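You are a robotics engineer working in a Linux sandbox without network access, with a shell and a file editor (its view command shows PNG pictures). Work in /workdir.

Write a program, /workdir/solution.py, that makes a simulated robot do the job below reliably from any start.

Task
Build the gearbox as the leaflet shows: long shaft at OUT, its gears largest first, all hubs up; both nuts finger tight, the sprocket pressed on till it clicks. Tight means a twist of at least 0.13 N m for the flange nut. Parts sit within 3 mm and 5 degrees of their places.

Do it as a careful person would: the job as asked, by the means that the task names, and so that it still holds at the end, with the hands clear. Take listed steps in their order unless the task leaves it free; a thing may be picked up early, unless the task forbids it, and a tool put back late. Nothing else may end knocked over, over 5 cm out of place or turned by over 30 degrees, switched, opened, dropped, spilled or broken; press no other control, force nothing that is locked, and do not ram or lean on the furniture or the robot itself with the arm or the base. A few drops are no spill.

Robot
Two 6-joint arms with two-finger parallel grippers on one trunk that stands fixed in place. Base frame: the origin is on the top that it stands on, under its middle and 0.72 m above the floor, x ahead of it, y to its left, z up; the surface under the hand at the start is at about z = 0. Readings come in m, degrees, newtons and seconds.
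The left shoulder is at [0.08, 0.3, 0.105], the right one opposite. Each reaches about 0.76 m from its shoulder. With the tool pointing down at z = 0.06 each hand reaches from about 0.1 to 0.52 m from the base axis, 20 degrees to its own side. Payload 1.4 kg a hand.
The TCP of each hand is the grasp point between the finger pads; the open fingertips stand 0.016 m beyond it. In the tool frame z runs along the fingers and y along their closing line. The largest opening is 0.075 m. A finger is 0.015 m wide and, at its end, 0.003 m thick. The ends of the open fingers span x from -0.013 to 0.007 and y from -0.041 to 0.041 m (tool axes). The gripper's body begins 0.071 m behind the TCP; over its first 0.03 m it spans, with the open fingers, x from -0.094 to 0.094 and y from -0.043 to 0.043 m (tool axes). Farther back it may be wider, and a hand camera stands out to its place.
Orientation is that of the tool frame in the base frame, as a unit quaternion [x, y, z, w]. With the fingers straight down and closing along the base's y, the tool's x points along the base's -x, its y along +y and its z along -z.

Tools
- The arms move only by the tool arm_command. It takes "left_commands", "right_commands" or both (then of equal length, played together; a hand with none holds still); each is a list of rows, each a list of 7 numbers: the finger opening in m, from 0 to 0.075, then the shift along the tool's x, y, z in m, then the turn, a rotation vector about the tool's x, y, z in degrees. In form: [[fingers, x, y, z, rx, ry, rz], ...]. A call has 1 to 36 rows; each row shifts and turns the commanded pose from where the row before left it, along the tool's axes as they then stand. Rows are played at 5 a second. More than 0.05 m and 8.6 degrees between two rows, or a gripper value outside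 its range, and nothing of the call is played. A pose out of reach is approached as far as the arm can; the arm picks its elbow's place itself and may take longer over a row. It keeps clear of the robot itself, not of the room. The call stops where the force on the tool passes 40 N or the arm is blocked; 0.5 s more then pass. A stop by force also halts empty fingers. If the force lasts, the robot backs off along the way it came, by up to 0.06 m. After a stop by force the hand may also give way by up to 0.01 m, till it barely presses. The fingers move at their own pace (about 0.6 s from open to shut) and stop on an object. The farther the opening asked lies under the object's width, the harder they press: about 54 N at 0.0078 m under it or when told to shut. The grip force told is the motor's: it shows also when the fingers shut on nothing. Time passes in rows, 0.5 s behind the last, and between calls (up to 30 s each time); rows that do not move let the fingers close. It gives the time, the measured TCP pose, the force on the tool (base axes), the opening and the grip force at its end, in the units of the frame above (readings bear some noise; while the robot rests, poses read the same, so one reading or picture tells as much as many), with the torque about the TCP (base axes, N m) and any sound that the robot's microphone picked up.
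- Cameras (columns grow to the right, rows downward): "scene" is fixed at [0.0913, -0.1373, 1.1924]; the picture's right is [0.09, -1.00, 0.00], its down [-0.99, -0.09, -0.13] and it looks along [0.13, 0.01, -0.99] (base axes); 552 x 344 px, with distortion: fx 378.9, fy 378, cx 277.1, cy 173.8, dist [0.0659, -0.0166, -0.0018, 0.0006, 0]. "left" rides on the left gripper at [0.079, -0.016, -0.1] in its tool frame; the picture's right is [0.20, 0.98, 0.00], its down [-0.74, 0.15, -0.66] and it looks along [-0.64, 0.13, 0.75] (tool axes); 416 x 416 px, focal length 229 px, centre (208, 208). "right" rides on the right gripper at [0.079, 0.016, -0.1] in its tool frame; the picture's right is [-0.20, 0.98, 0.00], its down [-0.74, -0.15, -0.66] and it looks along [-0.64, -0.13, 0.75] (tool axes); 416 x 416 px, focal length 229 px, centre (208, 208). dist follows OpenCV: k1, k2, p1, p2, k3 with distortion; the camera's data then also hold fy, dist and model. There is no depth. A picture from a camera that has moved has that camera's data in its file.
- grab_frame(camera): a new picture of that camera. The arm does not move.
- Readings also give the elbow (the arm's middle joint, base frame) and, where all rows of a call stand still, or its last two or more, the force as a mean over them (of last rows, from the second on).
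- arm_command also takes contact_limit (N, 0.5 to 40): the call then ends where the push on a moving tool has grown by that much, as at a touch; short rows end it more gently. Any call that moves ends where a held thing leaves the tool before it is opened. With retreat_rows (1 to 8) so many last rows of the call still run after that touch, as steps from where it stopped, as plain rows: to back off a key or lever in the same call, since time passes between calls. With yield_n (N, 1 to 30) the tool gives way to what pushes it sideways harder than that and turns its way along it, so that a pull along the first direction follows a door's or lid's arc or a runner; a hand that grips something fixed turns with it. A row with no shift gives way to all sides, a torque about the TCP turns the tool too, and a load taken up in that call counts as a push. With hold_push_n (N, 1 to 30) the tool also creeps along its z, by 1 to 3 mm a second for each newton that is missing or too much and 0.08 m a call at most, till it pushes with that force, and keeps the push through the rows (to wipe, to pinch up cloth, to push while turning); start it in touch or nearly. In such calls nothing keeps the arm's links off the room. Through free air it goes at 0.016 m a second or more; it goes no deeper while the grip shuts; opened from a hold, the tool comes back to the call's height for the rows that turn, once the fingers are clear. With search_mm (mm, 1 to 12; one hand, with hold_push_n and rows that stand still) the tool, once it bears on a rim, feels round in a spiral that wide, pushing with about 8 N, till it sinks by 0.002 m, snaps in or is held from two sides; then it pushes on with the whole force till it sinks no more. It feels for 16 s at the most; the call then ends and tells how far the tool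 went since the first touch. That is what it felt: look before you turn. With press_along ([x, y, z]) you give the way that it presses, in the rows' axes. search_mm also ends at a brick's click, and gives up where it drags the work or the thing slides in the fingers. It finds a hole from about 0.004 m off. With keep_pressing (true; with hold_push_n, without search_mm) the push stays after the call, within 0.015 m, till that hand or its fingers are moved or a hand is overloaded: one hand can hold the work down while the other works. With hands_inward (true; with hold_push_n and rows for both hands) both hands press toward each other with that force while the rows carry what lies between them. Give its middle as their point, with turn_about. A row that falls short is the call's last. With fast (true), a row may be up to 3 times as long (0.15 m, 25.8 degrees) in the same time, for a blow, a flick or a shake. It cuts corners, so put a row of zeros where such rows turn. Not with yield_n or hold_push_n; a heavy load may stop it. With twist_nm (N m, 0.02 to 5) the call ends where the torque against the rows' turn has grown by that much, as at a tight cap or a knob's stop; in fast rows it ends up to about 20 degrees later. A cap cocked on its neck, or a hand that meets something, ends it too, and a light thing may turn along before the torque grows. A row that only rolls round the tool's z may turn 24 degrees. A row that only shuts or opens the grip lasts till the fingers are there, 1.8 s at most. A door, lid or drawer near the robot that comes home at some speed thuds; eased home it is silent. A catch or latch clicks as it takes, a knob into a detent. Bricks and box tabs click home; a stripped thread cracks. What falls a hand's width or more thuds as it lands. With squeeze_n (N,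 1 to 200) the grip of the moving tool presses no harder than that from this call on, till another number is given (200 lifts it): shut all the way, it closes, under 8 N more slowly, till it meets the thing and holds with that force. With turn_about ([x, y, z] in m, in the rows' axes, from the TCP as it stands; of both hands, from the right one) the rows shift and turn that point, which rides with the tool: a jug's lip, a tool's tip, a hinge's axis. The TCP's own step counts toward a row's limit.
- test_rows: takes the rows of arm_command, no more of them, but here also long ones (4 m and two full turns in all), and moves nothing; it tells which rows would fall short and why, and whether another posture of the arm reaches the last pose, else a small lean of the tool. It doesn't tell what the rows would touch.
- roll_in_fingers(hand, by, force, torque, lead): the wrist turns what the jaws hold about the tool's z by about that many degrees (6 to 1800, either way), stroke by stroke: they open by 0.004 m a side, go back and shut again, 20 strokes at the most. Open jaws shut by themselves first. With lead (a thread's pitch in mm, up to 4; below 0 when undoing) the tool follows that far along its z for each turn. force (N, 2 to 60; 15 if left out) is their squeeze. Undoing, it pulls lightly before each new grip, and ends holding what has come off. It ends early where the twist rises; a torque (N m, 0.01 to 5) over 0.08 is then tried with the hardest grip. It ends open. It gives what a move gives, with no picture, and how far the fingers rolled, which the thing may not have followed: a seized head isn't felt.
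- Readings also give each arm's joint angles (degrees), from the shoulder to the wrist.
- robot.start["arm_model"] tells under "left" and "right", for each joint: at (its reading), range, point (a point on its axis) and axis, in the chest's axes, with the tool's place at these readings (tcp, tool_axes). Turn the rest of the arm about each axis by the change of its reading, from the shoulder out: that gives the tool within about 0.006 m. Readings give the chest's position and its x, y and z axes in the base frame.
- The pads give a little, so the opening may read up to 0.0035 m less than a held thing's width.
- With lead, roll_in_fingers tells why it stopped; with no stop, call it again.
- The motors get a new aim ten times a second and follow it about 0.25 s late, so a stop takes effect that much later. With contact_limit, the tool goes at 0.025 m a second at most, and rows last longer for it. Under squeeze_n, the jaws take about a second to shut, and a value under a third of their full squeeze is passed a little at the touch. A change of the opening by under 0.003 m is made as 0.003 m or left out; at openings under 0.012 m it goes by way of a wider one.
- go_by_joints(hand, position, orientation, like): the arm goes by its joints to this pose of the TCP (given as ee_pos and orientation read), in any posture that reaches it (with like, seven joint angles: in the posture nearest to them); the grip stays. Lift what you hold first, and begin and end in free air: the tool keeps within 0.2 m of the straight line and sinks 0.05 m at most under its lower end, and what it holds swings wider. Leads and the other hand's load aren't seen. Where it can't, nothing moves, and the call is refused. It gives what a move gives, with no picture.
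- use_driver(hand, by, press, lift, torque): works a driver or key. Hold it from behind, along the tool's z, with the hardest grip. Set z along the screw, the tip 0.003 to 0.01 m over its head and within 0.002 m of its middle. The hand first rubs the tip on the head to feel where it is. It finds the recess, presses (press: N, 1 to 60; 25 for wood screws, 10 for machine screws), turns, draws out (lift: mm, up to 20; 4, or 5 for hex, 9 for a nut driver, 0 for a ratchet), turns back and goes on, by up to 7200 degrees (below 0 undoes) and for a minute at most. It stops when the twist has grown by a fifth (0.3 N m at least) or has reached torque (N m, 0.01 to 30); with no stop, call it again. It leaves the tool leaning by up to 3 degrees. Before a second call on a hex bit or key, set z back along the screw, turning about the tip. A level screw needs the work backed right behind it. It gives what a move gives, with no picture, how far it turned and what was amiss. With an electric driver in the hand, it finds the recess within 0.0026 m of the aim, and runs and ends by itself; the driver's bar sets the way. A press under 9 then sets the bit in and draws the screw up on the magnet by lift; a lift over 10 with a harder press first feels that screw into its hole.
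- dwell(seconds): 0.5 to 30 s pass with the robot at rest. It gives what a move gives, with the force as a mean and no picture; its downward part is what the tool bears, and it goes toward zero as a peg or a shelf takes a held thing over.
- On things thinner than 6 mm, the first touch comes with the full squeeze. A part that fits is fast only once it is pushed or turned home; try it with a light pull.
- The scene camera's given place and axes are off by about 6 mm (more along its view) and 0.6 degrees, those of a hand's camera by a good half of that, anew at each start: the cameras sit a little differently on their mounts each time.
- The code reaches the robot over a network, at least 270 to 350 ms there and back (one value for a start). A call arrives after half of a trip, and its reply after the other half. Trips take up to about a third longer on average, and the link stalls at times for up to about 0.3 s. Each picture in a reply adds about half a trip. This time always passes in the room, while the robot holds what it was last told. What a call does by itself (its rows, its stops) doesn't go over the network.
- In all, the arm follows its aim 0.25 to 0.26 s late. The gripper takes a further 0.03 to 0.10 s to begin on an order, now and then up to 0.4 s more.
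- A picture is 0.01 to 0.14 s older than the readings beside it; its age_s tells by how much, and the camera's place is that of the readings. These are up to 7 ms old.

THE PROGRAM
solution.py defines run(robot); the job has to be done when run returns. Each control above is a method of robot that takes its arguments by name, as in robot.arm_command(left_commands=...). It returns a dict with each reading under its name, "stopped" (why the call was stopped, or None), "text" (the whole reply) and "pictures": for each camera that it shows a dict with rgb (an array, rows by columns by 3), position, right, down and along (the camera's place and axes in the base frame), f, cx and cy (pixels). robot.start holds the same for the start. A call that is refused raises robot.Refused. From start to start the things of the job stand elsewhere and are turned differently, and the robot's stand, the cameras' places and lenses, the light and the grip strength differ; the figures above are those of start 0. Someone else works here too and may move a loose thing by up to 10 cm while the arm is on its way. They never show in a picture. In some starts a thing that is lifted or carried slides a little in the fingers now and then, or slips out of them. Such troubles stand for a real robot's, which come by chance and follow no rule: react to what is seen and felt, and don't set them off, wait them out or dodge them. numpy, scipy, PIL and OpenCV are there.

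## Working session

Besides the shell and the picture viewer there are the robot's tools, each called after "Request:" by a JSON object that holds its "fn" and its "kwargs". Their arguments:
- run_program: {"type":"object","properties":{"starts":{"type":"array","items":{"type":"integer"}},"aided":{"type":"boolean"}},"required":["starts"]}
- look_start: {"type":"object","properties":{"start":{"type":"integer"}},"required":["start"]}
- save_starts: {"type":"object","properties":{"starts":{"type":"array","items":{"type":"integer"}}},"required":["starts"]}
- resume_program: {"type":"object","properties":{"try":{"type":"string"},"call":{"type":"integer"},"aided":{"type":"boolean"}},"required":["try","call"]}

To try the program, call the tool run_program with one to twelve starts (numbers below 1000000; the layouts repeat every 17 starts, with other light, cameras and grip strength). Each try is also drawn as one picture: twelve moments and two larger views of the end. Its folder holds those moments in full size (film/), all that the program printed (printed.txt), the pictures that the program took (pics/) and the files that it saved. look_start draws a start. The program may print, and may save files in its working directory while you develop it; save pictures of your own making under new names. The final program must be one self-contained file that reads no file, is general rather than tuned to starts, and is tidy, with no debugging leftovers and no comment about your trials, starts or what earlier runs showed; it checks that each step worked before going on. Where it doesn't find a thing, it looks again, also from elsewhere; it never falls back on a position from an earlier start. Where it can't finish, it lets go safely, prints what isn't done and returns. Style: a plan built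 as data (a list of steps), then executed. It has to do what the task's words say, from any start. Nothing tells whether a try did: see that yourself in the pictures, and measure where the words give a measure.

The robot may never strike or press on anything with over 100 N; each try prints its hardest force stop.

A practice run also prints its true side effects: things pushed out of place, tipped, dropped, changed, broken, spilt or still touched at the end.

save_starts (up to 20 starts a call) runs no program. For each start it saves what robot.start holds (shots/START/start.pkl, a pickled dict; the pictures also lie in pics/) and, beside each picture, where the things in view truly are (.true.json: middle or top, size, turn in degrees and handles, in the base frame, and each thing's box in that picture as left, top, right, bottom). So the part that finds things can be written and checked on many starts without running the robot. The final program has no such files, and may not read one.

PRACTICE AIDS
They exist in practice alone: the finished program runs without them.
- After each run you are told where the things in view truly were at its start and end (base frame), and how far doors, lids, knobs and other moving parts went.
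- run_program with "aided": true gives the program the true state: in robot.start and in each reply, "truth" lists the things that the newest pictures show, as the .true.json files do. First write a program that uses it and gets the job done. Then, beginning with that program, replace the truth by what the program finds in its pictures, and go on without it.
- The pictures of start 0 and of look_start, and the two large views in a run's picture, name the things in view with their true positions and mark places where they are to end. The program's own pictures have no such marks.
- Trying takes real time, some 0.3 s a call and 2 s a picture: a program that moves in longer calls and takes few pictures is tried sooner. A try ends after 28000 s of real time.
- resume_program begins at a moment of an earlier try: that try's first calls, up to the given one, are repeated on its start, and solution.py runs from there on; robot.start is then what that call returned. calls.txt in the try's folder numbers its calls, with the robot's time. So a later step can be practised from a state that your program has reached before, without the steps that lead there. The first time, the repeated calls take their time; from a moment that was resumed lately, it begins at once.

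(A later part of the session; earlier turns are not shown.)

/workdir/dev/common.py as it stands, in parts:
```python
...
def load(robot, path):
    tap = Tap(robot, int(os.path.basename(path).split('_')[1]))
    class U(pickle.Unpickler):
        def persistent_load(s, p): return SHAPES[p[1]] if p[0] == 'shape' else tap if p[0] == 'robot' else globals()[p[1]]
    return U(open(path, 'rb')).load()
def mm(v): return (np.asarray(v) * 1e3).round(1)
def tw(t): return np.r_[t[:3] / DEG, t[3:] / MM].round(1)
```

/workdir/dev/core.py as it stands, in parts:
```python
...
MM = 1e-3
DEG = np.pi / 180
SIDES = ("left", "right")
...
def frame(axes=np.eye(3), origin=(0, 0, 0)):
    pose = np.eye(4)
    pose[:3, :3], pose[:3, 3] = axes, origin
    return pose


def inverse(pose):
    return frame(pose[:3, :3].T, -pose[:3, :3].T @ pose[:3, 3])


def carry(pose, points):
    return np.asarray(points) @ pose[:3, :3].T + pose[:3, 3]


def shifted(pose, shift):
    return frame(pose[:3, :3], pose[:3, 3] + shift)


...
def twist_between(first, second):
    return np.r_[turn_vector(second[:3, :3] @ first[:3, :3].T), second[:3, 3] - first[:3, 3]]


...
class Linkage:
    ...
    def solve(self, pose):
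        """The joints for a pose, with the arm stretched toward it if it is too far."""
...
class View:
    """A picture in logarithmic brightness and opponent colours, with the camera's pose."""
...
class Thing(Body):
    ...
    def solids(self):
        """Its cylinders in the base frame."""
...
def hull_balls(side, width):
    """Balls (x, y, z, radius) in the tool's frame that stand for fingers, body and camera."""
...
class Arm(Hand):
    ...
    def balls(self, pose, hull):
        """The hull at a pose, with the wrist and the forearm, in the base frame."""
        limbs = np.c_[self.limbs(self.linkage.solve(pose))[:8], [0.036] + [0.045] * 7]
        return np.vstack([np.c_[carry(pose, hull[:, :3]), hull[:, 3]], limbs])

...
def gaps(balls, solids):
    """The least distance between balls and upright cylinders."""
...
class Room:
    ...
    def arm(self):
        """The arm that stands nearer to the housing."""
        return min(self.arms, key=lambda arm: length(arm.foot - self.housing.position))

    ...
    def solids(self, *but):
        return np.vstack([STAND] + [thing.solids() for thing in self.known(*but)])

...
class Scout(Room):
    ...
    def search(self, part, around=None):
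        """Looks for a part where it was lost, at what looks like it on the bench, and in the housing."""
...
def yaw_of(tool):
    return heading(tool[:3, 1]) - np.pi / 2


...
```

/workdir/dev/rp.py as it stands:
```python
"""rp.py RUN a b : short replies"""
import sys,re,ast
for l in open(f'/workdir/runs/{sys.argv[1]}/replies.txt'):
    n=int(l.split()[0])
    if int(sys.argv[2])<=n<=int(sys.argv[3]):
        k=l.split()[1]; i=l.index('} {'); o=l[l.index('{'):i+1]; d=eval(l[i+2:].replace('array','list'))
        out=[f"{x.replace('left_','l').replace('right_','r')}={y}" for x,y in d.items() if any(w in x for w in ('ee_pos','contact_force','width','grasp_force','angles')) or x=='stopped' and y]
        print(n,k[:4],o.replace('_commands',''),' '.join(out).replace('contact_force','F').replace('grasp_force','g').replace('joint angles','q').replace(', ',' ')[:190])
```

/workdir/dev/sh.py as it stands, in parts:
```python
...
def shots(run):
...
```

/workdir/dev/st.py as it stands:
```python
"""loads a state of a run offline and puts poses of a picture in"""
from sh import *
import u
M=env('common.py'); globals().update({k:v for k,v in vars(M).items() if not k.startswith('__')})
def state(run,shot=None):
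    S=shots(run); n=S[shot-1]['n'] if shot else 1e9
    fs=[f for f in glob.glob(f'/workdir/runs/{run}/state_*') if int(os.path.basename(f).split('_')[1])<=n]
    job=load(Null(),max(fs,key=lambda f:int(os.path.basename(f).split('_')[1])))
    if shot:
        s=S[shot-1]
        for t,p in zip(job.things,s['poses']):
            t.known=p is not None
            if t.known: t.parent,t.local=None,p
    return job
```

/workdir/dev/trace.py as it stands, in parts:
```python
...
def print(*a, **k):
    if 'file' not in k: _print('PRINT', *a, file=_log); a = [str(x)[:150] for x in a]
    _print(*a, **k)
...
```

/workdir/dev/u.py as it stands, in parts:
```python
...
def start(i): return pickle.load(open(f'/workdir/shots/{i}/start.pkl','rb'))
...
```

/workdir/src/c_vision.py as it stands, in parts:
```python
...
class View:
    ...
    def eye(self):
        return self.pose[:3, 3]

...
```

```bash
cd /workdir; head -60 runs/032_start54/log.txt | cut -c1-200; for s in 52 55 57; do tail -4 runs/032_start$s/log.txt | cut -c1-200; done
```

```text
  8 look l2 [True] housing [0. 0. 0. 0. 0. 0.] at [341.2 109.7  -0. ] 
  10 look l3 [True] housing [0. 0. 0. 0. 0. 0.] at [343.3 106.   -0. ] 
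  12 look l4 [True] housing [0. 0. 0. 0. 0. 0.] at [342.2 102.8  -0. ] 
  14 look l5 [True] housing [0. 0. 0. 0. 0. 0.] at [340.7 102.5  -0. ] 
  17 look r6 [True] housing [0. 0. 0. 0. 0. 0.] at [335.9  97.8  -0. ] 
  17 adopt small blue gear True [ 303.5 -170.4]
  17 adopt small green gear True [331.5 -68.4]
  17 adopt large yellow gear True [187.5 -60.4]
  17 adopt small red gear True [195.5 149.6]
  17 adopt bridge True [117.5  99.6]
  19 look r7 [True] housing [0. 0. 0. 0. 0. 0.] at [332.7  99.9  -0. ] 
  19 adopt nut True [235.2 101.5]
  21 look r8 [True] housing [0. 0. 0. 0. 0. 0.] at [332.6 101.4  -0. ] 
  23 look r9 [] 
  23 adopt nut True [ 158.6 -205.1]
  23 adopt bridge True [116.6 102.9]
  23 adopt small green gear True [328.6 -65.1]
  23 adopt nut True [234.6 104.9]
  25 look r10 [] 
  28 look l11 [] 
  28 adopt bearing True [187.4 460.2]
  30 look l12 [] 
  30 adopt large green gear True [358.3 270.6]
  30 adopt bearing True [458.3 400.6]
  30 adopt short shaft True [450.3 324.6]
  30 adopt long shaft True [446.3 268.6]
  30 adopt large blue gear True [234.3 372.6]
  32 look l13 [] 
  32 adopt small yellow gear True [348.9 425.3]
  35 look l14 [] 
  38 look l15 [] 
  38 adopt large red gear True [   6.5 -113.7]
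  40 look l16 [] 
  40 adopt nut True [234.7  97.1]
  44 look r17 [] 
  46 look r18 [] 
  46 adopt sprocket True [ 562.3 -175.7]
== bearing on the OUT side 155.3 call 46
  50 look l19 [True] bearing [  -0.     0.1    1.8 -152.2  356.6    0. ] at [193.1 461.9  -0.1] true [193. 467.] z[ 0. 11.] tilt 0 yaw -170.0
  52 look l20 [True] bearing [  -0.1    0.1    1.8 -152.1  356.6   -0. ] at [193.2 462.2  -0.1] true [193. 467.] z[ 0. 11.] tilt 0 yaw -170.0
  54 close_on left bearing w 33.5 tilt 1 yaw 45 at [192.  463.4  -0.1]
  56 look l21 [True] bearing [  2.9  -0.5  -7.3   1.5 -25.5  40.3] at [334.7  75.4  40.2] true [345.  83.] z[40. 53.] tilt 2 yaw -178.0
  58 look l22 [True] bearing [  0.5   0.3  -7.4   1.6 -24.4  25.4] at [334.9  76.5  25.4] true [346.  84.] z[26. 38.] tilt 1 yaw -178.0
  62 look l23 [True] bearing [ -0.2   0.3  -7.4   0.9 -23.8  24.7] at [334.3  77.1  24.7] true [345.  85.] z[24. 37.] tilt 2 yaw -178.0
  66 look l24 [True] bearing [ -0.2   0.3  -7.    1.1 -23.7  24.9] at [334.4  77.2  24.8] true [345.  86.] z[24. 37.] tilt 2 yaw -178.0
  67 push aim 18.7 got [ -0.2  -0.1  -7.2  -0.7 -25.1  28.6] F [ 0.3 -0.7  4.5]
  68 push aim 17.7 got [ -0.5  -0.1  -7.3  -0.7 -25.1  28.6] F [ 1.5 -0.9  5.1]
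  69 push aim 17.7 got [ -0.5  -0.1  -7.5  -0.5 -25.3  28.6] F [ 0.5 -0.3  5.7]
  71 look l25 [True] bearing [ -0.5   0.6  -7.5   0.4 -23.1  29.7] at [333.7  77.9  29.6] true [345.  86.] z[29. 41.] tilt 2 yaw -178.0
  75 look l26 [True] bearing [ -0.1  -0.1  -7.1   3.1 -22.4  26.9] at [336.4  78.6  26.9] true [348.  87.] z[26. 38.] tilt 1 yaw -178.0
  77 look l27 [True] bearing [ -0.2   0.   -7.    1.8 -23.3  26.5] at [335.1  77.7  26.5] true [346.  86.] z[26. 37.] tilt 1 yaw -178.0
  79 look l28 [True] bearing [ -0.2   0.   -7.    1.7 -23.8  26. ] at [335.   77.2  25.9] true [346.  86.] z[25. 37.] tilt 1 yaw -178.0
  80 push aim 18.7 got [ -0.2  -0.   -7.1  -0.1 -24.8  28.9] F [2.2 0.2 8. ]
  81 push aim 17.7 got [  0.   -0.3  -7.6  -0.4 -24.8  28.9] F [1.2 1.4 6.4]
  82 push aim 17.7 got [  0.   -0.3  -7.6   0.1 -24.3  28.8] F [0.7 0.2 7.3]
  84 look l29 [True] bearing [ -0.    0.3  -7.5  -0.1 -23.4  27.6] at [333.2  77.6  27.6] true [345.  86.] z[27. 38.] tilt 1 yaw -178.0
  88 look l30 [True] bearing [  0.1   0.3  -7.1   0.9 -23.8  25.5] at [334.2  77.2  25.4] true [346.  86.] z[25. 36.] tilt 1 yaw -178.0
  90 look l31 [True] bearing [ -0.    0.2  -7.1   1.2 -24.1  25.6] at [334.5  76.9  25.6] true [346.  86.] z[25. 36.] tilt 1 yaw -178.0
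  93 look l32 [True] bearing [ -0.1  -0.1  -7.1   2.  -24.2  25.7] at [335.3  76.8  25.7] true [347.  86.] z[25. 36.] tilt 1 yaw -178.0
  94 push aim 18.7 got [ -0.1  -0.2  -7.2   0.5 -25.1  29.1] F [ 2.7 -0.6  7.3]
  684 stroke True turned 2 stop True h 122.0 T [0.01, -0.05, -0.03]
  685 look r153 [True] nut [  0.5   0.5 131.9   0.2 -88.1 122. ] at [ 407.4 -311.2  121.6] true [ 395. -328.] z[121. 132.] tilt 0 yaw 71.0
== sprocket on the OUT side 1564.1 call 686
  688 look r154 [True] sprocket [  -0.1   -0.3   -8.4   97.8 -144.1    1.1] at [ 507.1 -363.4    0.7] true [ 492. -382.] z[ 0. 15.] tilt 0 yaw -9.0
  473 stroke True turned 3 stop True h 121.8 T [-0.03, -0.04, -0.04]
  474 look l115 [True] nut [  0.1  -0.  127.3   0.1  88.  122.2] at [408.9 251.2 122. ] true [395. 248.] z[121. 132.] tilt 0 yaw 7.0
== nut on the OUT side 991.8 call 475
  479 look l116 [True] nut [  -0.1    0.   -38.3  124.5 -150.8   -0.2] at [535.   13.2  -0.3] true [516.  11.] z[ 0. 12.] tilt 0 yaw -96.0
  683 stroke True turned 4 stop True h 122.2 T [-0.05, 0.0, -0.06]
  684 look l161 [True] nut [  0.2  -0.  103.1   0.  -87.9 122.3] at [392.8  63.6 122. ] true [395.  72.] z[121. 132.] tilt 0 yaw 103.0
== sprocket on the OUT side 1617.2 call 685
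  687 look l162 [True] sprocket [  0.1   0.1 -17.5  99.  -94.6   0.4] at [491.6  55.3   0.2] true [493.  65.] z[ 0. 15.] tilt 0 yaw 176.0
```

```bash
cd /workdir/dev; python rp.py 032_start54 64 70 | cut -c1-250; grep -n "leant" ../runs/032_start*/replies.txt | cut -c1-40 | head; cat > t42.py <<'E'
from st import *
run=sys.argv[1]; k=int(sys.argv[2]); dz=float(sys.argv[3])
S=shots(run); s=S[k-1]; job=state(run,k); arm=job.arms[s['side']=='right']
pose=shifted(s['tool'],dz*MM*Z); print('yaw',yaw_of(pose)/DEG,'ahead',job.ahead/DEG,'tilt',np.arccos(-pose[2,2])/DEG,mm(pose[:3,3]))
hull=hull_balls(arm.side,s['width']); B=arm.balls(pose,hull); so=job.housing.solids()
g=np.array([gaps(b[None],so) for b in B])
for i in np.argsort(g)[:8]: print(i,len(hull),mm(g[i]),mm(hull[i]) if i<len(hull) else '',mm(carry(inverse(job.housing.pose),B[i,:3])))
E
python t42.py 032_start54 24 4; python sh.py 2 208 1.3 032_start54:24:7:0 032_start54:25:7:0:n; sed -n '/^def housing/,/^def /p' ../src/b_shapes.py
```

```text
64 arm_ {'left': 2} lee_pos=[0.348 0.0859 0.0416] lF=[0.3 0.4 -0.3] lwidth=0.0335 lg=53.4 lq=[29.2 23.1 0.0 96.0 59.4 88.0 66.9]
65 arm_ {'left': 2} lee_pos=[0.348 0.0859 0.0416] lF=[0.9 -0.6 -0.5] lwidth=0.0335 lg=52.9 lq=[29.2 23.1 0.0 96.0 59.4 88.1 66.9]
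66 grab {'camera': 'left'} 
67 arm_ {'left': 8} lee_pos=[0.348 0.0858 0.0412] lF=[0.3 -0.7 4.5] lwidth=0.0335 lg=53.2 lq=[29.2 22.8 0.0 96.6 58.7 88.1 66.9]
68 arm_ {'left': 22} lee_pos=[0.348 0.0859 0.0412] lF=[1.5 -0.9 5.1] lwidth=0.0335 lg=53.4 lq=[29.2 22.8 0.0 96.7 58.6 87.9 66.7]
69 arm_ {'left': 22} lee_pos=[0.3482 0.0857 0.0412] lF=[0.5 -0.3 5.7] lwidth=0.0335 lg=52.7 lq=[29.2 22.9 0.0 96.5 58.7 88.0 66.5]
70 arm_ {'left': 2} lee_pos=[0.3475 0.0871 0.046] lF=[-0.1 0.7 -1.9] lwidth=0.0335 lg=53.0 lq=[29.2 22.8 0.0 95.4 60.3 88.1 66.5]
yaw 35.90776833190496 ahead -1.8239269889576901 tilt 2.3180414351642 [337.   79.2  45.4]
5 608 18.3 [-2.  19.4 15.   0. ] [-6.7 -5.8 29.8]
4 608 18.4 [-2.  16.6 15.   0. ] [-5.  -8.  29.9]
3 608 18.5 [ 2.5 19.4 15.   0. ] [-10.3  -8.5  30. ]
2 608 18.5 [ 2.5 16.6 15.   0. ] [ -8.6 -10.7  30. ]
1 608 18.6 [ 7.  19.4 15.   0. ] [-13.8 -11.3  30.1]
0 608 18.7 [ 7.  16.6 15.   0. ] [-12.1 -13.5  30.2]
276 608 19.3 [ -2.  -16.6  15.    0. ] [ 15.2 -34.1  30.8]
277 608 19.4 [ -2.  -19.4  15.    0. ] [ 16.9 -36.4  30.9]
def housing_edges(eye):
    rows = []
    for sign in (1, -1):
        seat, post = sign * SEAT_Y * Y, sign * POST_Y * Y
        rows += [circle(seat + SEAT_TOP * Z, 23.3, LIGHT), circle(seat + SEAT_TOP * Z, 17.8, DARK, eye, (-1, 0.05)),
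                 circle(seat + SEAT_FLOOR * Z, 11.7, DARK, eye, (-1, 0.2)),
                 flanks(post + 40 * Z, POST_TOP, (14.6, 11.8), DARK, eye),
                 circle(post + POST_TOP * Z, 11.8, STEEL, eye, (-1, 0)),
                 circle(post + STUD_TOP * Z, 4.2, STEEL, eye, (-1, 0.05))]
        for end in (1, -1):
            corners = [corner * [end, sign, 1] for corner in RIM]
            rows += [line(first, second, [end, sign, 0], RIDGE) for first, second in zip(corners, corners[1:])]
            rows.append(line(seat + [28 * end, 0, 18], seat + [48 * end, 0, 18], Y, RIDGE))
            if end * eye[0] > 40:
                rows.append(circle(np.array([63.7 * end, 78.2 * sign, 16.2]), 5, DARK, eye, (-1, 0.05)))
    return np.vstack(rows)


def rack_edges(eye):
def housing_marks():
    rows = []
    for sign in (1, -1):
        rows += [ring(SEAT_TOP, 20.5, 2 * RIDGE, 7, sign * SEAT_Y)]
        for end in (1, -1):
            corners = [corner * [end, sign, 1] for corner in RIM]
            for first, second in zip(corners, corners[1:]):
                outward = np.cross(second - first, Z) / length(second - first) * end * sign
                rows += [stripe(first, second, outward, RIDGE, 5, 15), stripe(first, second, outward, DARK, 14, 15)]
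    return np.vstack(rows)


def leaflet_marks():
```

View /workdir/v/b.png

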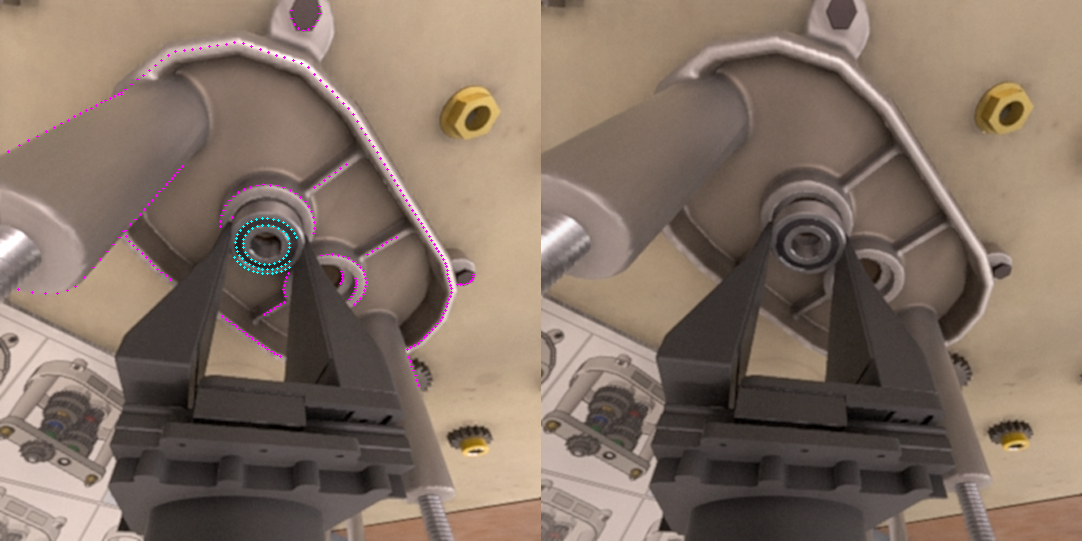

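```bash
cd /workdir/dev; grep -n "SEAT_TOP.*=\|SEAT_FLOOR.*=" ../src/b_shapes.py | head -3; python rp.py 032_start54 52 63 | cut -c1-250; python - <<'E'
from st import *
S=shots('032_start54')
for k in range(19,27): s=S[k]; print(k+1,s['n'],mm(s['told'][:3,3]),mm(s['tool'][:3,3]),mm(s['poses'][7][:3,3]),mm(s['poses'][0][:3,3]), mm((inverse(s['tool'])@s['poses'][7])[:3,3]))
E
```

```text
16:SEAT_Y, SEAT_TOP, SEAT_FLOOR = 25, 24.8, 16.5
287:SEATS_AND_RIBS = np.array([(x, y, *((23, 0, SEAT_TOP) if x == 0 else (2.5, 0, 18))) for y in (SEAT_Y, -SEAT_Y)
52 grab {'camera': 'left'} 
53 arm_ {'left': 3} lee_pos=[0.1917 0.4725 0.0172] lF=[-0.7 -0.2 3.6] lwidth=0.0512 lg=0.0 lq=[-51.1 2.5 0.0 127.3 49.6 90.7 -5.0]
54 arm_ {'left': 3} lee_pos=[0.1906 0.4731 0.0168] lF=[1.3 1.9 2.3] lwidth=0.0335 lg=53.9 lq=[-51.0 2.5 0.0 127.4 49.5 91.2 -5.0]
55 arm_ {'left': 29} lee_pos=[0.3472 0.0822 0.0579] lF=[0.8 0.6 1.2] lwidth=0.0335 lg=53.4 lq=[31.0 23.8 0.0 90.9 65.2 90.8 68.3]
56 grab {'camera': 'left'} 
57 arm_ {'left': 3} lee_pos=[0.3482 0.0849 0.0428] lF=[0.6 -0.2 0.1] lwidth=0.0335 lg=53.1 lq=[29.5 23.8 0.0 94.8 60.5 88.4 66.8]
58 grab {'camera': 'left'} 
59 arm_ {'left': 2} lee_pos=[0.3482 0.0856 0.0415] lF=[0.7 -0.8 1.9] lwidth=0.0335 lg=53.3 lq=[29.2 23.6 0.0 95.4 59.9 87.9 66.6]
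60 arm_ {'left': 2} lee_pos=[0.3482 0.0856 0.0415] lF=[1.3 -1.4 0.5] lwidth=0.0335 lg=52.6 lq=[29.2 23.6 0.0 95.4 59.9 87.9 66.6]
61 arm_ {'left': 2} lee_pos=[0.3477 0.0857 0.0416] lF=[2.2 -1.7 -0.1] lwidth=0.0335 lg=52.8 lq=[29.2 23.2 0.0 95.9 59.5 87.9 66.6]
62 grab {'camera': 'left'} 
63 arm_ {'left': 2} lee_pos=[0.3479 0.0857 0.0416] lF=[1.4 -1.0 0.7] lwidth=0.0335 lg=53.0 lq=[29.3 23.1 0.0 96.0 59.3 88.1 66.9]
20 52 [192.1 473.7  26.4] [194.1 464.4  30.4] [193.2 462.2  -0.1] [333.9 101.   -0.1] [ 2.4 -0.9 30.4]
21 56 [349.3  83.6  54.1] [336.6  75.9  57.9] [334.7  75.4  40.2] [334.1 100.9  -0.1] [ 1.8  0.5 17.7]
22 58 [350.   86.1  38.6] [337.3  77.9  42.5] [334.9  76.5  25.4] [334.1 100.9  -0.1] [ 2.3  0.5 17.2]
23 62 [349.6  87.2  37.6] [336.8  79.   41.4] [334.3  77.1  24.7] [334.1 100.9  -0.1] [ 2.5  0.4 16.8]
24 66 [349.9  87.3  37.5] [337.   79.2  41.4] [334.4  77.2  24.8] [334.1 101.   -0.1] [ 2.7  0.4 16.6]
25 71 [349.2  88.2  42. ] [336.5  80.   45.8] [333.7  77.9  29.6] [334.1 101.   -0.1] [ 3.1  0.4 16.3]
26 75 [351.3  87.8  39.1] [339.1  80.7  42.9] [336.4  78.6  26.9] [334.1 101.1  -0.1] [ 3.2  0.3 16.1]
27 77 [349.8  86.7  38.7] [337.9  79.9  42.3] [335.1  77.7  26.5] [334.1 101.1  -0.1] [ 3.3  0.3 15.9]
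```

```bash
cd /workdir/dev; cat > t43.py <<'E'
from st import *
import ast,re
for run in sys.argv[1:]:
    try: S=shots(run)
    except Exception as e: S=pickle.load(open(f'/workdir/runs/{run}/shots.pkl','rb'))
    R={}
    for l in open(f'/workdir/runs/{run}/replies.txt'):
        n=int(l.split()[0]); R[n]=l
    out={'left':[],'right':[]}
    for s in S:
        if 'told' not in s: continue
        l=R.get(s['n']-1,''); m=re.search(s['side']+r"_ee_pos': (\[.*?\]).*?_orientation': (\[.*?\])",l)
        if not m: continue
        T=frame(Rotation.from_quat(ast.literal_eval(m[2])).as_matrix(),ast.literal_eval(m[1]))
        out[s['side']].append(tw(twist_between(np.eye(4),inverse(T)@s['told'])))
    print(run,*[(np.median(v,0),np.percentile(abs(np.array(v)-np.median(v,0)),80,axis=0).max()) for v in out.values() if v])
E
python t43.py 032_start5{1,2,3,4,5,6,7,8,9} 032_start6{0,1,2} 025_start36 021_start17; ls ../shots | head -30; grep -n "class View" -A22 ../src/c_vision.py
```

```text
032_start51 (array([0.  , 0.  , 0.  , 0.5 , 0.85, 0.15]), np.float64(0.5100000000000001)) (array([ 0. ,  0. ,  0. , -0.5,  0.1, -0.8]), np.float64(0.4))
032_start52 (array([ 0.  ,  0.  ,  0.  , -0.05, -0.9 ,  0.25]), np.float64(0.6900000000000003)) (array([ 0. ,  0. ,  0. ,  0.1, -0.1, -1. ]), np.float64(0.4))
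032_start53 (array([0. , 0. , 0. , 0.6, 0. , 0.2]), np.float64(0.6)) (array([ 0. ,  0. , -0.1,  0.3,  0.2, -0.7]), np.float64(0.5))
032_start54 (array([ 0.1,  0. , -0.1, -2.3,  0. ,  4. ]), np.float64(0.6999999999999997)) (array([ 0. ,  0. , -0.1,  0. ,  0. , -0.8]), np.float64(0.4800000000000001))
032_start55 (array([-0.1,  0.1,  0. ,  0.4, -0.4,  0.5]), np.float64(0.4)) (array([-0.1,  0.1,  0. ,  0.3,  0. , -0.4]), np.float64(0.32))
032_start56 (array([ 0.  , -0.1 , -0.1 ,  0.  , -0.4 ,  0.35]), np.float64(0.6)) (array([ 0.1,  0. , -0.1,  0.1,  0.1, -0.5]), np.float64(0.4))
032_start57 (array([0. , 0.1, 0. , 0.4, 0.6, 0.4]), np.float64(0.5)) (array([ 0. ,  0. ,  0.1, -0.3,  0. , -0.4]), np.float64(0.7800000000000005))
032_start58 (array([0.  , 0.1 , 0.  , 0.8 , 0.55, 0.3 ]), np.float64(0.7100000000000004)) (array([ 0. ,  0.1,  0. , -0.3,  0.2, -0.7]), np.float64(0.6000000000000001))
032_start59 (array([0. , 0. , 0. , 0.6, 0.4, 0.1]), np.float64(0.7000000000000001)) (array([ 0.  ,  0.  , -0.1 , -0.45,  0.6 , -0.9 ]), np.float64(0.7300000000000001))
032_start60 (array([ 0.1,  0. ,  0. , -0.1,  0.6,  0.3]), np.float64(0.6)) (array([ 0.1 ,  0.1 ,  0.  , -0.1 , -0.2 , -0.75]), np.float64(0.4))
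032_start61 (array([ 0. ,  0.1, -0.1, -0.2,  0.1,  0.6]), np.float64(0.4)) (array([-0.1,  0.1,  0. ,  0.1,  0. , -0.4]), np.float64(0.5))
032_start62 (array([ 0. ,  0.1,  0.1,  0.7, -0.2,  0.4]), np.float64(0.8)) (array([-0.1 ,  0.  ,  0.1 ,  0.15,  0.2 , -0.6 ]), np.float64(0.7700000000000002))
025_start36 (array([-0.1 ,  0.  ,  0.  ,  0.55,  0.7 ,  0.2 ]), np.float64(0.65)) (array([ 0.  ,  0.  ,  0.  , -0.25,  0.3 , -0.55]), np.float64(0.6))
021_start17 (array([ 0.1 ,  0.  ,  0.  , -0.3 , -0.2 ,  0.65]), np.float64(0.5)) (array([ 0.1,  0.1,  0. , -1.8, -0.8,  2.1]), np.float64(0.40000000000000013))
0
1
10
11
12
13
14
15
16
2
3
4
5
6
7
8
9
40:class View:
41-    """A picture in logarithmic brightness and opponent colours, with the camera's pose."""
42-
43-    def __init__(self, picture):
44-        axes = np.array([picture["right"], picture["down"], picture["along"]]).T
45-        self.told = frame(Rotation.from_matrix(axes).as_matrix(), picture["position"])
46-        self.pose = self.told
47-        self.focal = np.array([picture["f"], picture.get("fy", picture["f"])])
48-        self.centre = np.array([picture["cx"], picture["cy"]])
49-        self.distortion = picture.get("dist")
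50-        red, green, blue = cv2.split(np.log(cv2.GaussianBlur(np.float32(picture["rgb"]), (0, 0), 0.7) + 12))
51-        self.image = cv2.merge([(red + green + blue) / 3, red - green, blue - (red + green) / 2])
52-        self.free = np.ones(red.shape, np.float32)
53-
54-    @property
55-    def eye(self):
56-        return self.pose[:3, 3]
57-
58-    @property
59-    def aim(self):
60-        """About the middle of the bench that a hand's camera shows."""
61-        return self.eye + self.pose[:3, 2] * 0.6 * self.eye[2]
62-
```

```bash
cd /workdir/dev; cat > t44.py <<'E'
from st import *
import ast,re
for run,side in (('032_start54','left'),('021_start17','right'),('032_start58','left'),('032_start52','right')):
    S=pickle.load(open(f'/workdir/runs/{run}/shots.pkl','rb')); R={int(l.split()[0]):l for l in open(f'/workdir/runs/{run}/replies.txt')}
    A=[];B=[]
    for s in S:
        if s['side']!=side or 'told' not in s: continue
        l=R.get(s['n']-1,''); m=re.search(s['side']+r"_ee_pos': (\[.*?\]).*?_orientation': (\[.*?\])",l)
        if not m: continue
        T=frame(Rotation.from_quat(ast.literal_eval(m[2])).as_matrix(),ast.literal_eval(m[1]))
        A.append(tw(twist_between(np.eye(4),inverse(T)@s['told']))); B.append(tw(twist_between(T,s['told'])))
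    A,B=np.array(A),np.array(B); print(run,len(A),'tool',np.median(A,0),1.48*np.median(abs(A-np.median(A,0)),0),'base',np.median(B,0),1.48*np.median(abs(B-np.median(B,0)),0))
for k in range(17):
    st=pickle.load(open(f'/workdir/shots/{k}/start.pkl','rb')); o=[]
    for side in SIDES:
        T=frame(Rotation.from_quat(st[side+'_orientation']).as_matrix(),st[side+'_ee_pos']); m=inverse(T)@View(st['pictures'][side]).told; o.append(mm(m[:3,3]))
    print(k,*o)
E
python t44.py; cat ../runs/032_start54/pics/000_left.json | head -c 900
```

```text
032_start54 156 tool [ 0.1  0.  -0.1 -2.3  0.   4. ] [0.15 0.15 0.   0.3  0.15 0.15] base [-0.1  0.   0.1  1.9  1.3 -3.9] [0.   0.   0.   0.3  0.15 0.15]
021_start17 131 tool [ 0.1  0.1  0.  -1.8 -0.8  2.1] [0.15 0.15 0.   0.3  0.15 0.15] base [-0.1  0.1  0.   1.8  0.2 -2.1] [0.   0.15 0.   0.3  0.3  0.15]
032_start58 20 tool [0.   0.1  0.   0.8  0.55 0.3 ] [0.   0.15 0.   0.15 0.52 0.3 ] base [ 0.    0.1   0.   -0.15  1.   -0.5 ] [0.   0.   0.   0.22 0.15 0.3 ]
032_start52 145 tool [ 0.   0.   0.   0.1 -0.1 -1. ] [0.   0.   0.   0.3  0.3  0.15] base [-0.1  0.   0.  -0.4 -0.1  1. ] [0.   0.   0.   0.3  0.15 0.15]
0 [ 79.7 -17.2 -99.8] [  79.4   16.3 -101.5]
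1 [ 79.5 -17.  -99.6] [  79.4   16.1 -101.3]
2 [ 79.6 -16.3 -99.5] [  78.9   16.9 -100.7]
3 [ 78.3 -16.2 -99.7] [  78.6   16.5 -100.8]
4 [ 78.3 -15.7 -99.8] [  79.3   16.4 -100.3]
5 [ 79.3 -17.7 -99.9] [  79.6   16.1 -100.9]
6 [ 78.3 -16.1 -99.6] [  78.7   16.3 -100.5]
7 [ 79.5 -15.6 -99.8] [  79.2   16.5 -100.6]
8 [ 78.4 -17.2 -99.6] [  78.8   16.1 -100.9]
9 [ 78.5 -16.5 -99.7] [  78.    16.3 -100.4]
10 [ 78.8 -17.1 -99.9] [  79.4   16.2 -101.1]
11 [ 79.  -15.7 -99.3] [  79.    16.7 -100.3]
12 [ 79.8 -15.8 -99.6] [  78.9   16.8 -101. ]
13 [  79.4  -15.3 -100. ] [  78.8   17.  -100.9]
14 [ 79.7 -15.6 -99.9] [  78.2   17.1 -100.6]
15 [ 79.2 -15.5 -99.8] [  78.8   16.9 -101. ]
16 [ 78.6 -16.8 -99.6] [  78.7   15.9 -100.7]
{"position": [0.3221, 0.2803, 0.2083], "right": [-0.2039, 0.979, -0.0016], "down": [0.7476, 0.1567, 0.6455], "along": [0.6321, 0.1304, -0.7638], "f": 229.1, "cx": 208.0, "cy": 208.0, "age_s": 0.033}
```

```bash
cd /workdir/dev; cat >> t44.py <<'E'
print()
for run,side in [('032_start54','left'),('021_start17','right'),('032_start58','right'),('032_start52','right'),('032_start60','left'),('032_start59','left')]:
    S=pickle.load(open(f'/workdir/runs/{run}/shots.pkl','rb')); R={int(l.split()[0]):l for l in open(f'/workdir/runs/{run}/replies.txt')}
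    M=[];y=[]
    for s in S:
        if s['side']!=side or 'told' not in s: continue
        l=R.get(s['n']-1,''); m=re.search(s['side']+r"_ee_pos': (\[.*?\]).*?_orientation': (\[.*?\])",l)
        if not m: continue
        T=frame(Rotation.from_quat(ast.literal_eval(m[2])).as_matrix(),ast.literal_eval(m[1]))
        M.append(np.c_[np.eye(3),T[:3,:3]]); y.append((s['told']-T)[:3,3]*1e3)
    M,y=np.vstack(M),np.hstack(y); w=np.ones(len(y))
    for _ in range(5):
        x=np.linalg.solve(M.T@(M*w[:,None])+.01*np.eye(6),M.T@(w*y)); r=y-M@x; w=1/(1+(r/.3)**2)
    print(run,'base',x[:3],'tool',x[3:],'res',np.percentile(abs(r),[50,80,95,99]))
E
python t44.py | tail -6
```

```text
032_start54 base [ 0.02 -0.91  0.22] tool [-2.83  0.72  4.16] res [0.11 0.24 0.43 0.85]
021_start17 base [ 0.11 -0.3   0.95] tool [-1.87 -0.54  3.02] res [0.11 0.23 0.46 1.09]
032_start58 base [0.13 0.45 1.66] tool [ 0.17 -0.11  0.82] res [0.12 0.22 0.43 0.95]
032_start52 base [-0.4  -0.07  1.76] tool [ 0.16 -0.03  0.8 ] res [0.11 0.22 0.39 0.62]
032_start60 base [0.43 0.58 0.52] tool [0.17 0.06 0.74] res [0.13 0.28 0.53 1.17]
032_start59 base [-0.68  0.51  0.36] tool [0.13 0.18 0.59] res [0.11 0.21 0.36 0.6 ]
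```

```bash
cd /workdir; sed -n 1,40p src/c_vision.py; sed -n 62,94p src/c_vision.py; for s in 52 57 60; do grep -n -B3 -A2 "passed its limit" runs/032_start$s/log.txt | cut -c1-230 | head -14; echo; done
```

```text
# -------------------------------------------------------------------- vision

LAYER = 6 * MM
STRONG = 0.12
GLINT_TRUST = 0.03  # a bright line on a rounded edge wanders with the light


def sample(image, pixels):
    """Bilinear values of an image at an array of pixels with two leading axes."""
    return cv2.remap(image, (pixels - 0.5).astype(np.float32), None, cv2.INTER_LINEAR, borderMode=cv2.BORDER_REPLICATE)


def response(step, ridge, contrasts):
    """How well steps and ridges across edges answer the contrasts expected there."""
    return (step * contrasts[..., :3]).sum(-1) + ridge[..., 0] * contrasts[..., 3] + abs(step[..., 0]) * contrasts[..., 4]


def peaks_of(scores, apart, count):
    """The indices of the highest local maxima."""
    scores = np.float32(scores)
    peaks = np.argwhere((scores >= cv2.dilate(scores, np.ones((apart, apart), np.uint8))) & (scores != 0))
    return [tuple(peak) for peak in peaks[np.argsort(-scores[tuple(peaks.T)])[:count]]]


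def hidden_by(points, eye, solids, shrink=0.8 * MM):
    """Which points lie behind one of the upright cylinders, seen from the eye."""
    if not len(solids):
        return np.zeros(len(points), bool)
    sight = (eye - points)[:, None]
    rise = np.where(abs(sight[..., 2]) < 1e-6, 1e-6, sight[..., 2])
    ends = np.sort([(solids[:, 3] + shrink - points[:, 2:]) / rise, (solids[:, 4] - shrink - points[:, 2:]) / rise], axis=0)
    first, last = np.maximum(ends[0], 0), np.minimum(ends[1], 1)
    offset = solids[None, :, :2] - points[:, None, :2]
    nearest = np.clip((offset * sight[..., :2]).sum(-1) / ((sight[..., :2] ** 2).sum(-1) + 1e-12), first, np.maximum(first, last))
    return ((last > first) & (length(nearest[..., None] * sight[..., :2] - offset) < solids[:, 2] - shrink)).any(1)


class View:

    def project(self, points):
        local = (points - self.eye) @ self.pose[:3, :3]
        flat = np.where(local[..., 2:] > 0.01, local[..., :2] / np.maximum(local[..., 2:], 0.01), 9.0)
        if self.distortion is not None:
            k1, k2, p1, p2, k3 = self.distortion
            x, y = np.moveaxis(np.clip(flat, -1.3, 1.3), -1, 0)
            square = x * x + y * y
            gain = 1 + square * (k1 + square * (k2 + square * k3))
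            flat = np.stack([x * gain + 2 * p1 * x * y + p2 * (square + 2 * x * x),
                             y * gain + 2 * p2 * x * y + p1 * (square + 2 * y * y)], -1)
        return flat * self.focal + self.centre

    def inside(self, pixels, border=3):
        return ((pixels > border) & (pixels < np.array(self.free.shape[::-1]) - border)).all(-1)

    def shows(self, pixels):
        return self.inside(pixels) & (sample(self.free, np.atleast_2d(pixels)[None] if pixels.ndim < 3 else pixels)
                                      .reshape(pixels.shape[:-1]) > 0.5)

    def colours(self, points):
        """The picture at those of the points that it shows."""
        pixels = self.project(points)
        return sample(self.image, pixels[None])[0][self.shows(pixels)]

    def paint_match(self, shape, pose):
        """From 0 to 1, how well a thing of that shape there would have the right hue."""
        height, radius, hue = shape.paint
        painted = circle(height * Z, radius, LIGHT)[:, :3]
        if shape.teeth:
            painted = painted[~hidden_by(painted, carry(inverse(pose), self.eye), np.array(shape.solids[:1]) * MM, -MM)]
        if len(painted) < 6:
            return 0.0
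259-  555 stroke True turned 120 stop False h 125.0 T [0.07, 0.03, 0.04]
260-  556 look r134 [True] nut [  0.2   0.5  55.    0.   88.2 124.5] at [ 400.4 -135.2  124.1] true [ 395. -152.] z[123. 135.] tilt 0 yaw 117.0
261-  559 stroke True turned 120 stop False h 124.5 T [0.04, 0.01, -0.04]
262:   ~~ 561 {'stopped in row 8 (right hand)': 'the force on the tool passed its limit at 40 N (the readings are from after the stop); the'} stopped in row 8 (right hand): the force on the tool passed its limit  [ 395.1 -142.2  1
263-  562 stroke True turned 42 stop True h 124.0 T [0.01, -0.02, 0.0]
264-  563 look r135 [True] nut [  0.3  -0.2 137.6   0.2  87.9 123.9] at [ 400.6 -135.4  123.5] true [ 395. -152.] z[123. 134.] tilt 0 yaw -27.0

171-  331 put_down [220. -20.   0.] yaw 60 pitch 0 tilt 1
172-  335 look l89 [True] small blue gear [  -0.1   -0.    45.8 -170.1 -173.9    0.5] at [221.2 -19.7   0.3] true [226. -14.] z[ 0. 19.] tilt 0 yaw 103.0
173-  338 look l90 [True] small blue gear [  -0.2   -0.    45.8 -170.1 -173.7    0.6] at [221.2 -19.5   0.4] true [226. -14.] z[ 0. 19.] tilt 0 yaw 103.0
174:   ~~ 340 {'stopped in row 1 (left hand)': 'the force on the tool passed its limit at 40 N (the readings are from after the stop); the'} stopped in row 1 (left hand): the force on the tool passed its limit a [220.7 -19.2  30.9
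175-  344 close_on left small blue gear w 24.6 tilt 15 yaw -60 at [221.  -19.6   3.4]
176-  346 look l91 [True, None] small blue gear [  1.6  -0.1  60.1  -0.5 -25.  170.5] at [393.  126.5 170.2] true [395. 134.] z[169. 188.] tilt 0 yaw 117.0

72-  116 look l36 [True] bearing [  0.1   0.2  44.  220.2 393.4   0. ] at [817.1 258.1  -0.1] true [823. 235.] z[ 0. 11.] tilt 0 yaw -177.0
73-  119 look l37 [True] bearing [  0.1   0.1  44.  219.9 393.1   0. ] at [816.6 258.1  -0.2] true [823. 235.] z[ 0. 11.] tilt 0 yaw -177.0
74-  121 look l38 [True] bearing [  0.1   0.1  44.  220.  393.1   0. ] at [816.7 258.   -0.2] true [823. 235.] z[ 0. 11.] tilt 0 yaw -177.0
75:   ~~ 122 {'stopped in row 13 (left hand)': 'the force on the tool passed its limit at 40 N (the readings are from after the stop); the'} stopped in row 13 (left hand): the force on the tool passed its limit  [810.6 262.   19.9
76:PRINT bearing on the IN side: the left arm was stopped: stopped in row 13 (left hand): the force on the tool passed its limit at 40 N (the readings are from after the stop); the commanded pose is now the measured one
77-  127 slide_attitude None
78-  127 slide_attitude None
```

```bash
cd /workdir/dev; python rp.py 032_start52 558 565 | sed 's/stopped=.*measured one/STOP/' | cut -c1-250; echo; python rp.py 032_start57 336 344 | sed 's/stopped=.*measured one/STOP/'| cut -c1-250;  grep "^340 " ../runs/032_start57/replies.txt | cut -c200-700; echo; sed -n '76,125p' ../runs/032_start60/log.txt | cut -c1-200
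```

```text
558 arm_ {'right': 17, 'twist_nm': 0.25} ree_pos=[0.3902 -0.1535 0.145] rF=[1.6 2.6 2.4] rwidth=0.0138 rg=56.7 rq=[23.5 20.7 0.0 74.3 79.5 101.5 55.9]
559 arm_ {'right': 1} ree_pos=[0.3927 -0.1591 0.1451] rF=[-1.7 -1.2 -0.4] rwidth=0.0269 rg=0.0 rq=[23.4 20.7 0.0 74.2 79.6 103.3 56.0]
560 arm_ {'right': 18} ree_pos=[0.3981 -0.1646 0.1466] rF=[-2.1 -0.6 -0.1] rwidth=0.0138 rg=56.6 rq=[22.6 21.2 0.0 73.2 81.1 78.3 -64.1]
561 arm_ {'right': 17, 'twist_nm': 0.25} STOP ree_pos=[0.3914 -0.16
562 arm_ {'right': 1} ree_pos=[0.3917 -0.1628 0.1487] rF=[-1.4 -1.1 -0.5] rwidth=0.027 rg=0.0 rq=[22.7 18.7 0.0 76.4 74.1 85.0 -21.4]
563 grab {'camera': 'right'} 
564 arm_ {'right': 3} ree_pos=[0.3963 -0.158 0.1443] rF=[-0.1 0.4 0.6] rwidth=0.0154 rg=57.4 rq=[23.7 19.4 0.0 76.4 73.1 85.1 -25.6]
565 arm_ {'right': 12, 'twist_nm': 0.25} ree_pos=[0.3943 -0.1547 0.1445] rF=[-2.0 -0.1 0.5] rwidth=0.0152 rg=56.7 rq=[24.2 21.5 0.0 73.3 79.9 104.1 57.1]

336 arm_ {'left': 5} lee_pos=[0.2276 -0.0132 0.045] lF=[0.4 0.1 0.9] lwidth=0.0421 lg=0.0 lq=[62.4 16.2 0.0 103.7 45.2 91.5 1.3]
337 arm_ {'left': 2} lee_pos=[0.2277 -0.0132 0.0436] lF=[0.0 -0.3 0.9] lwidth=0.0421 lg=0.1 lq=[62.4 16.3 0.0 103.9 44.9 91.5 1.3]
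338 grab {'camera': 'left'} 
339 arm_ {'left': 3} lee_pos=[0.2291 -0.0127 0.0287] lF=[-0.5 -1.2 1.3] lwidth=0.0421 lg=0.0 lq=[62.1 17.3 0.0 106.0 41.8 91.4 1.1]
340 arm_ {'left': 3} STOP lee_pos=[0.2289 -0.013
341 arm_ {'left': 3} lee_pos=[0.2291 -0.0134 0.0306] lF=[0.0 -1.2 -0.2] lwidth=0.0421 lg=0.1 lq=[62.1 17.2 0.0 105.9 41.8 91.2 1.1]
342 arm_ {'left': 2} lee_pos=[0.2283 -0.0122 0.0306] lF=[-1.2 0.1 0.6] lwidth=0.0421 lg=0.0 lq=[62.1 17.2 0.0 105.7 42.4 91.2 1.1]
343 arm_ {'left': 2} lee_pos=[0.2285 -0.0123 0.0316] lF=[-0.7 1.8 -0.1] lwidth=0.0421 lg=0.1 lq=[62.1 17.2 0.0 105.5 42.7 91.2 1.1]
344 arm_ {'left': 3} lee_pos=[0.2282 -0.0125 0.0316] lF=[0.3 0.1 0.3] lwidth=0.0246 lg=50.0 lq=[62.1 17.2 0.0 105.5 42.7 91.2 1.0]
asured one', 't': 830.7, 'left_ee_pos': [0.2289, -0.0138, 0.0311], 'left_orientation': [0.502, 0.855, -0.06, 0.118], 'left_contact_force': [-1.1, 1.8, -0.6], 'left_mean force': [-1.09, 0.43, 4.41], 'left_torque': [-0.03, -0.04, 0.03], 'left_width': 0.0322, 'left_grasp_force': 0.1, 'left_joint angles': [62.2, 17.2, 0.0, 105.8, 41.9, 91.2, 1.1], "left joints allow a turn about the tool's z of": [120.0, -120.0], 'stops so far': '1, the hardest at 40 N', 'stopped in row 1 (left hand)': 'the force on 

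PRINT bearing on the IN side: the left arm was stopped: stopped in row 13 (left hand): the force on the tool passed its limit at 40 N (the readings are from after the stop); the commanded pose is now 
  127 slide_attitude None
  127 slide_attitude None
  127 slide_attitude [816.7 258.   -0.2] -> [661.6 384.3  -0.2] [-24.  60.  90.   0.]
  131 look l39 [True] bearing [  0.1   0.1  44.  219.4 392.    0. ] at [815.4 257.7  -0.2] true [820. 234.] z[ 0. 11.] tilt 0 yaw -178.0
  135 look l40 [True] bearing [ -0.    0.1  44.  218.8 390.6   0. ] at [814.1 257.   -0.2] true [820. 234.] z[ 0. 11.] tilt 0 yaw -178.0
  138 look l41 [True] bearing [ -0.1   0.1  44.  218.5 390.1   0. ] at [813.5 256.9  -0.2] true [820. 234.] z[ 0. 11.] tilt 0 yaw -178.0
  142 look l42 [False] bearing [  0.    0.   44.   20.7 376.2   0.1] at [661.6 384.3  -0.2] true [816. 236.] z[ 0. 11.] tilt 0 yaw -180.0
PRINT bearing on the IN side: the bearing is not where it was
  149 look l43 [] 
  149 adopt bearing True [804.9 255. ]
  149 inspect bearing at [661.6 384.3  -0.2] -> True fallen False lean 0 [807.3 255.4   5.5] true [816. 236.] z[ 0. 11.] tilt 0 yaw -180.0
  149 slide_attitude None
  149 slide_attitude None
  149 slide_attitude [807.3 255.4  -0. ] -> [683.7 357.   -0. ] [-24.  56.  90.   3.]
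  152 look l44 [True] bearing [  0.1   0.   44.  216.  388.    0.2] at [810.3 257.   -0. ] true [816. 236.] z[ 0. 11.] tilt 0 yaw -180.0
  156 look l45 [True] bearing [  0.1   0.   44.  215.2 388.8   0.2] at [810.2 258.2  -0. ] true [816. 236.] z[ 0. 11.] tilt 0 yaw -180.0
  158 look l46 [True] bearing [  0.    0.   44.  214.8 388.7   0.2] at [809.9 258.2  -0. ] true [816. 236.] z[ 0. 11.] tilt 0 yaw -180.0
  162 look l47 [False] bearing [  0.    0.   44.   55.4 372.    0.2] at [683.7 357.   -0. ] true [814. 239.] z[ 0. 11.] tilt 0 yaw 180.0
  162 adopt bearing True [818.2 258.3]
PRINT bearing on the IN side: the bearing is not where it was
  167 slide_attitude None
  167 slide_attitude None
  167 slide_attitude [815.7 260.7   0. ] -> [660.2 386.4   0. ] [-24.  60.  90.   0.]
  169 look l48 [True] bearing [  0.1   0.1  44.  210.6 389.8   0.3] at [807.6 261.9   0. ] true [814. 239.] z[ 0. 11.] tilt 0 yaw 180.0
  173 look l49 [True] bearing [  0.1   0.1  44.  211.4 390.6   0.3] at [808.8 261.9   0.1] true [814. 239.] z[ 0. 11.] tilt 0 yaw 180.0
  176 look l50 [True] bearing [  0.1   0.1  44.  211.6 390.5   0.3] at [808.9 261.6   0.1] true [814. 239.] z[ 0. 11.] tilt 0 yaw 180.0
  180 look l51 [True] bearing [  0.1   0.1  44.1  24.8 373.4   0.3] at [662.6 379.6   0. ] true [675. 357.] z[ 0. 11.] tilt 0 yaw -170.0
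  182 look l52 [True] bearing [  0.1   0.1  44.   27.7 371.4   0.3] at [663.3 376.1   0. ] true [675. 357.] z[ 0. 11.] tilt 0 yaw -170.0
  185 look l53 [True] bearing [  0.1   0.1  44.   27.9 371.8   0.3] at [663.8 376.2   0. ] true [675. 357.] z[ 0. 11.] tilt 0 yaw -170.0
  188 close_on left bearing w 33.7 tilt 35 yaw 15 at [663.6 376.8   0. ]
  190 look l54 [True] bearing [ 0.2 -0.3 22.1 -1.2 26.4 43.7] at [402.9 147.9  43.5] true [408. 136.] z[43. 55.] tilt 0 yaw 168.0
  194 look l55 [True] bearing [ 0.  -0.1 22.4  0.3 26.  27.9] at [403.7 146.7  27.7] true [409. 135.] z[27. 39.] tilt 1 yaw 168.0
  198 look l56 [True] bearing [-0.4  0.  22.1 -0.1 24.6 27.9] at [402.5 145.9  27.7] true [408. 134.] z[27. 39.] tilt 1 yaw 168.0
  199 push aim 18.6 got [-0.3 -0.1 22.1  0.2 24.6 23.1] F [-0.3 -0.3 -0.5]
  200 push aim 13.6 got [-0.2 -0.2 22.1  1.3 25.3 20.4] F [-0.7 -1.6  3.3]
  204 look l57 [True] bearing [ 0.1 -0.5 22.1  0.1 25.  17. ] at [402.9 146.   16.8] true [410. 134.] z[16. 27.] tilt 0 yaw 168.0
  204 lies_home True
== short shaft on the IN side 612.3 call 204
  207 look l58 [True] short shaft [  0.   -0.   44.  111.9 230.6   6.4] at [626.1 216.1   6.2] true [635. 197.] z[  6. 112.] tilt 0 yaw -135.0
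  210 look l59 [True] short shaft [ -0.1  -0.3  44.  114.6 230.7   6.5] at [628.3 214.4   6.2] true [635. 197.] z[  6. 112.] tilt 0 yaw -135.0
  216 close_on left short shaft w 14.3 tilt 40 yaw -45 at [627.5 213.6   6.2]
  221 look l60 [True] short shaft [-1.9 -0.1 67.3 -0.4 24.  42.5] at [402.  145.7  42.3] true [411. 135.] z[ 41. 147.] tilt 1 yaw -111.0
  224 look l61 [True] short shaft [-0.  -0.1 67.5 -0.1 26.8 32.6] at [404.2 147.5  32.4] true [412. 135.] z[ 31. 137.] tilt 1 yaw -111.0
  228 look l62 [True] short shaft [ 0.2  0.1 67.2 -0.7 26.1 31.6] at [403.3 147.4  31.3] true [412. 135.] z[ 29. 136.] tilt 1 yaw -112.0
  231 look l63 [True] short shaft [-0.  -0.1 67.3  0.1 26.  32. ] at [403.8 146.9  31.7] true [412. 134.] z[ 30. 136.] tilt 1 yaw -112.0
  232 push aim 20.2 got [-0.4 -1.1 67.2  4.4 26.  28.4] F [-0.7 -0.3  0.2]
  233 push aim 19.2 got [-0.7 -2.  67.1  8.5 27.  28.2] F [ 1.5 -0.6  0.9]
  234 push aim 19.2 got [-1.2 -2.2 66.9 11.4 27.3 28.5] F [ 0.8 -0.9  1. ]
  236 look l64 [True] short shaft [-0.9  0.4 66.8 -0.1 23.5 31.2] at [401.9 145.2  30.9] true [411. 133.] z[ 29. 136.] tilt 2 yaw -112.0
```

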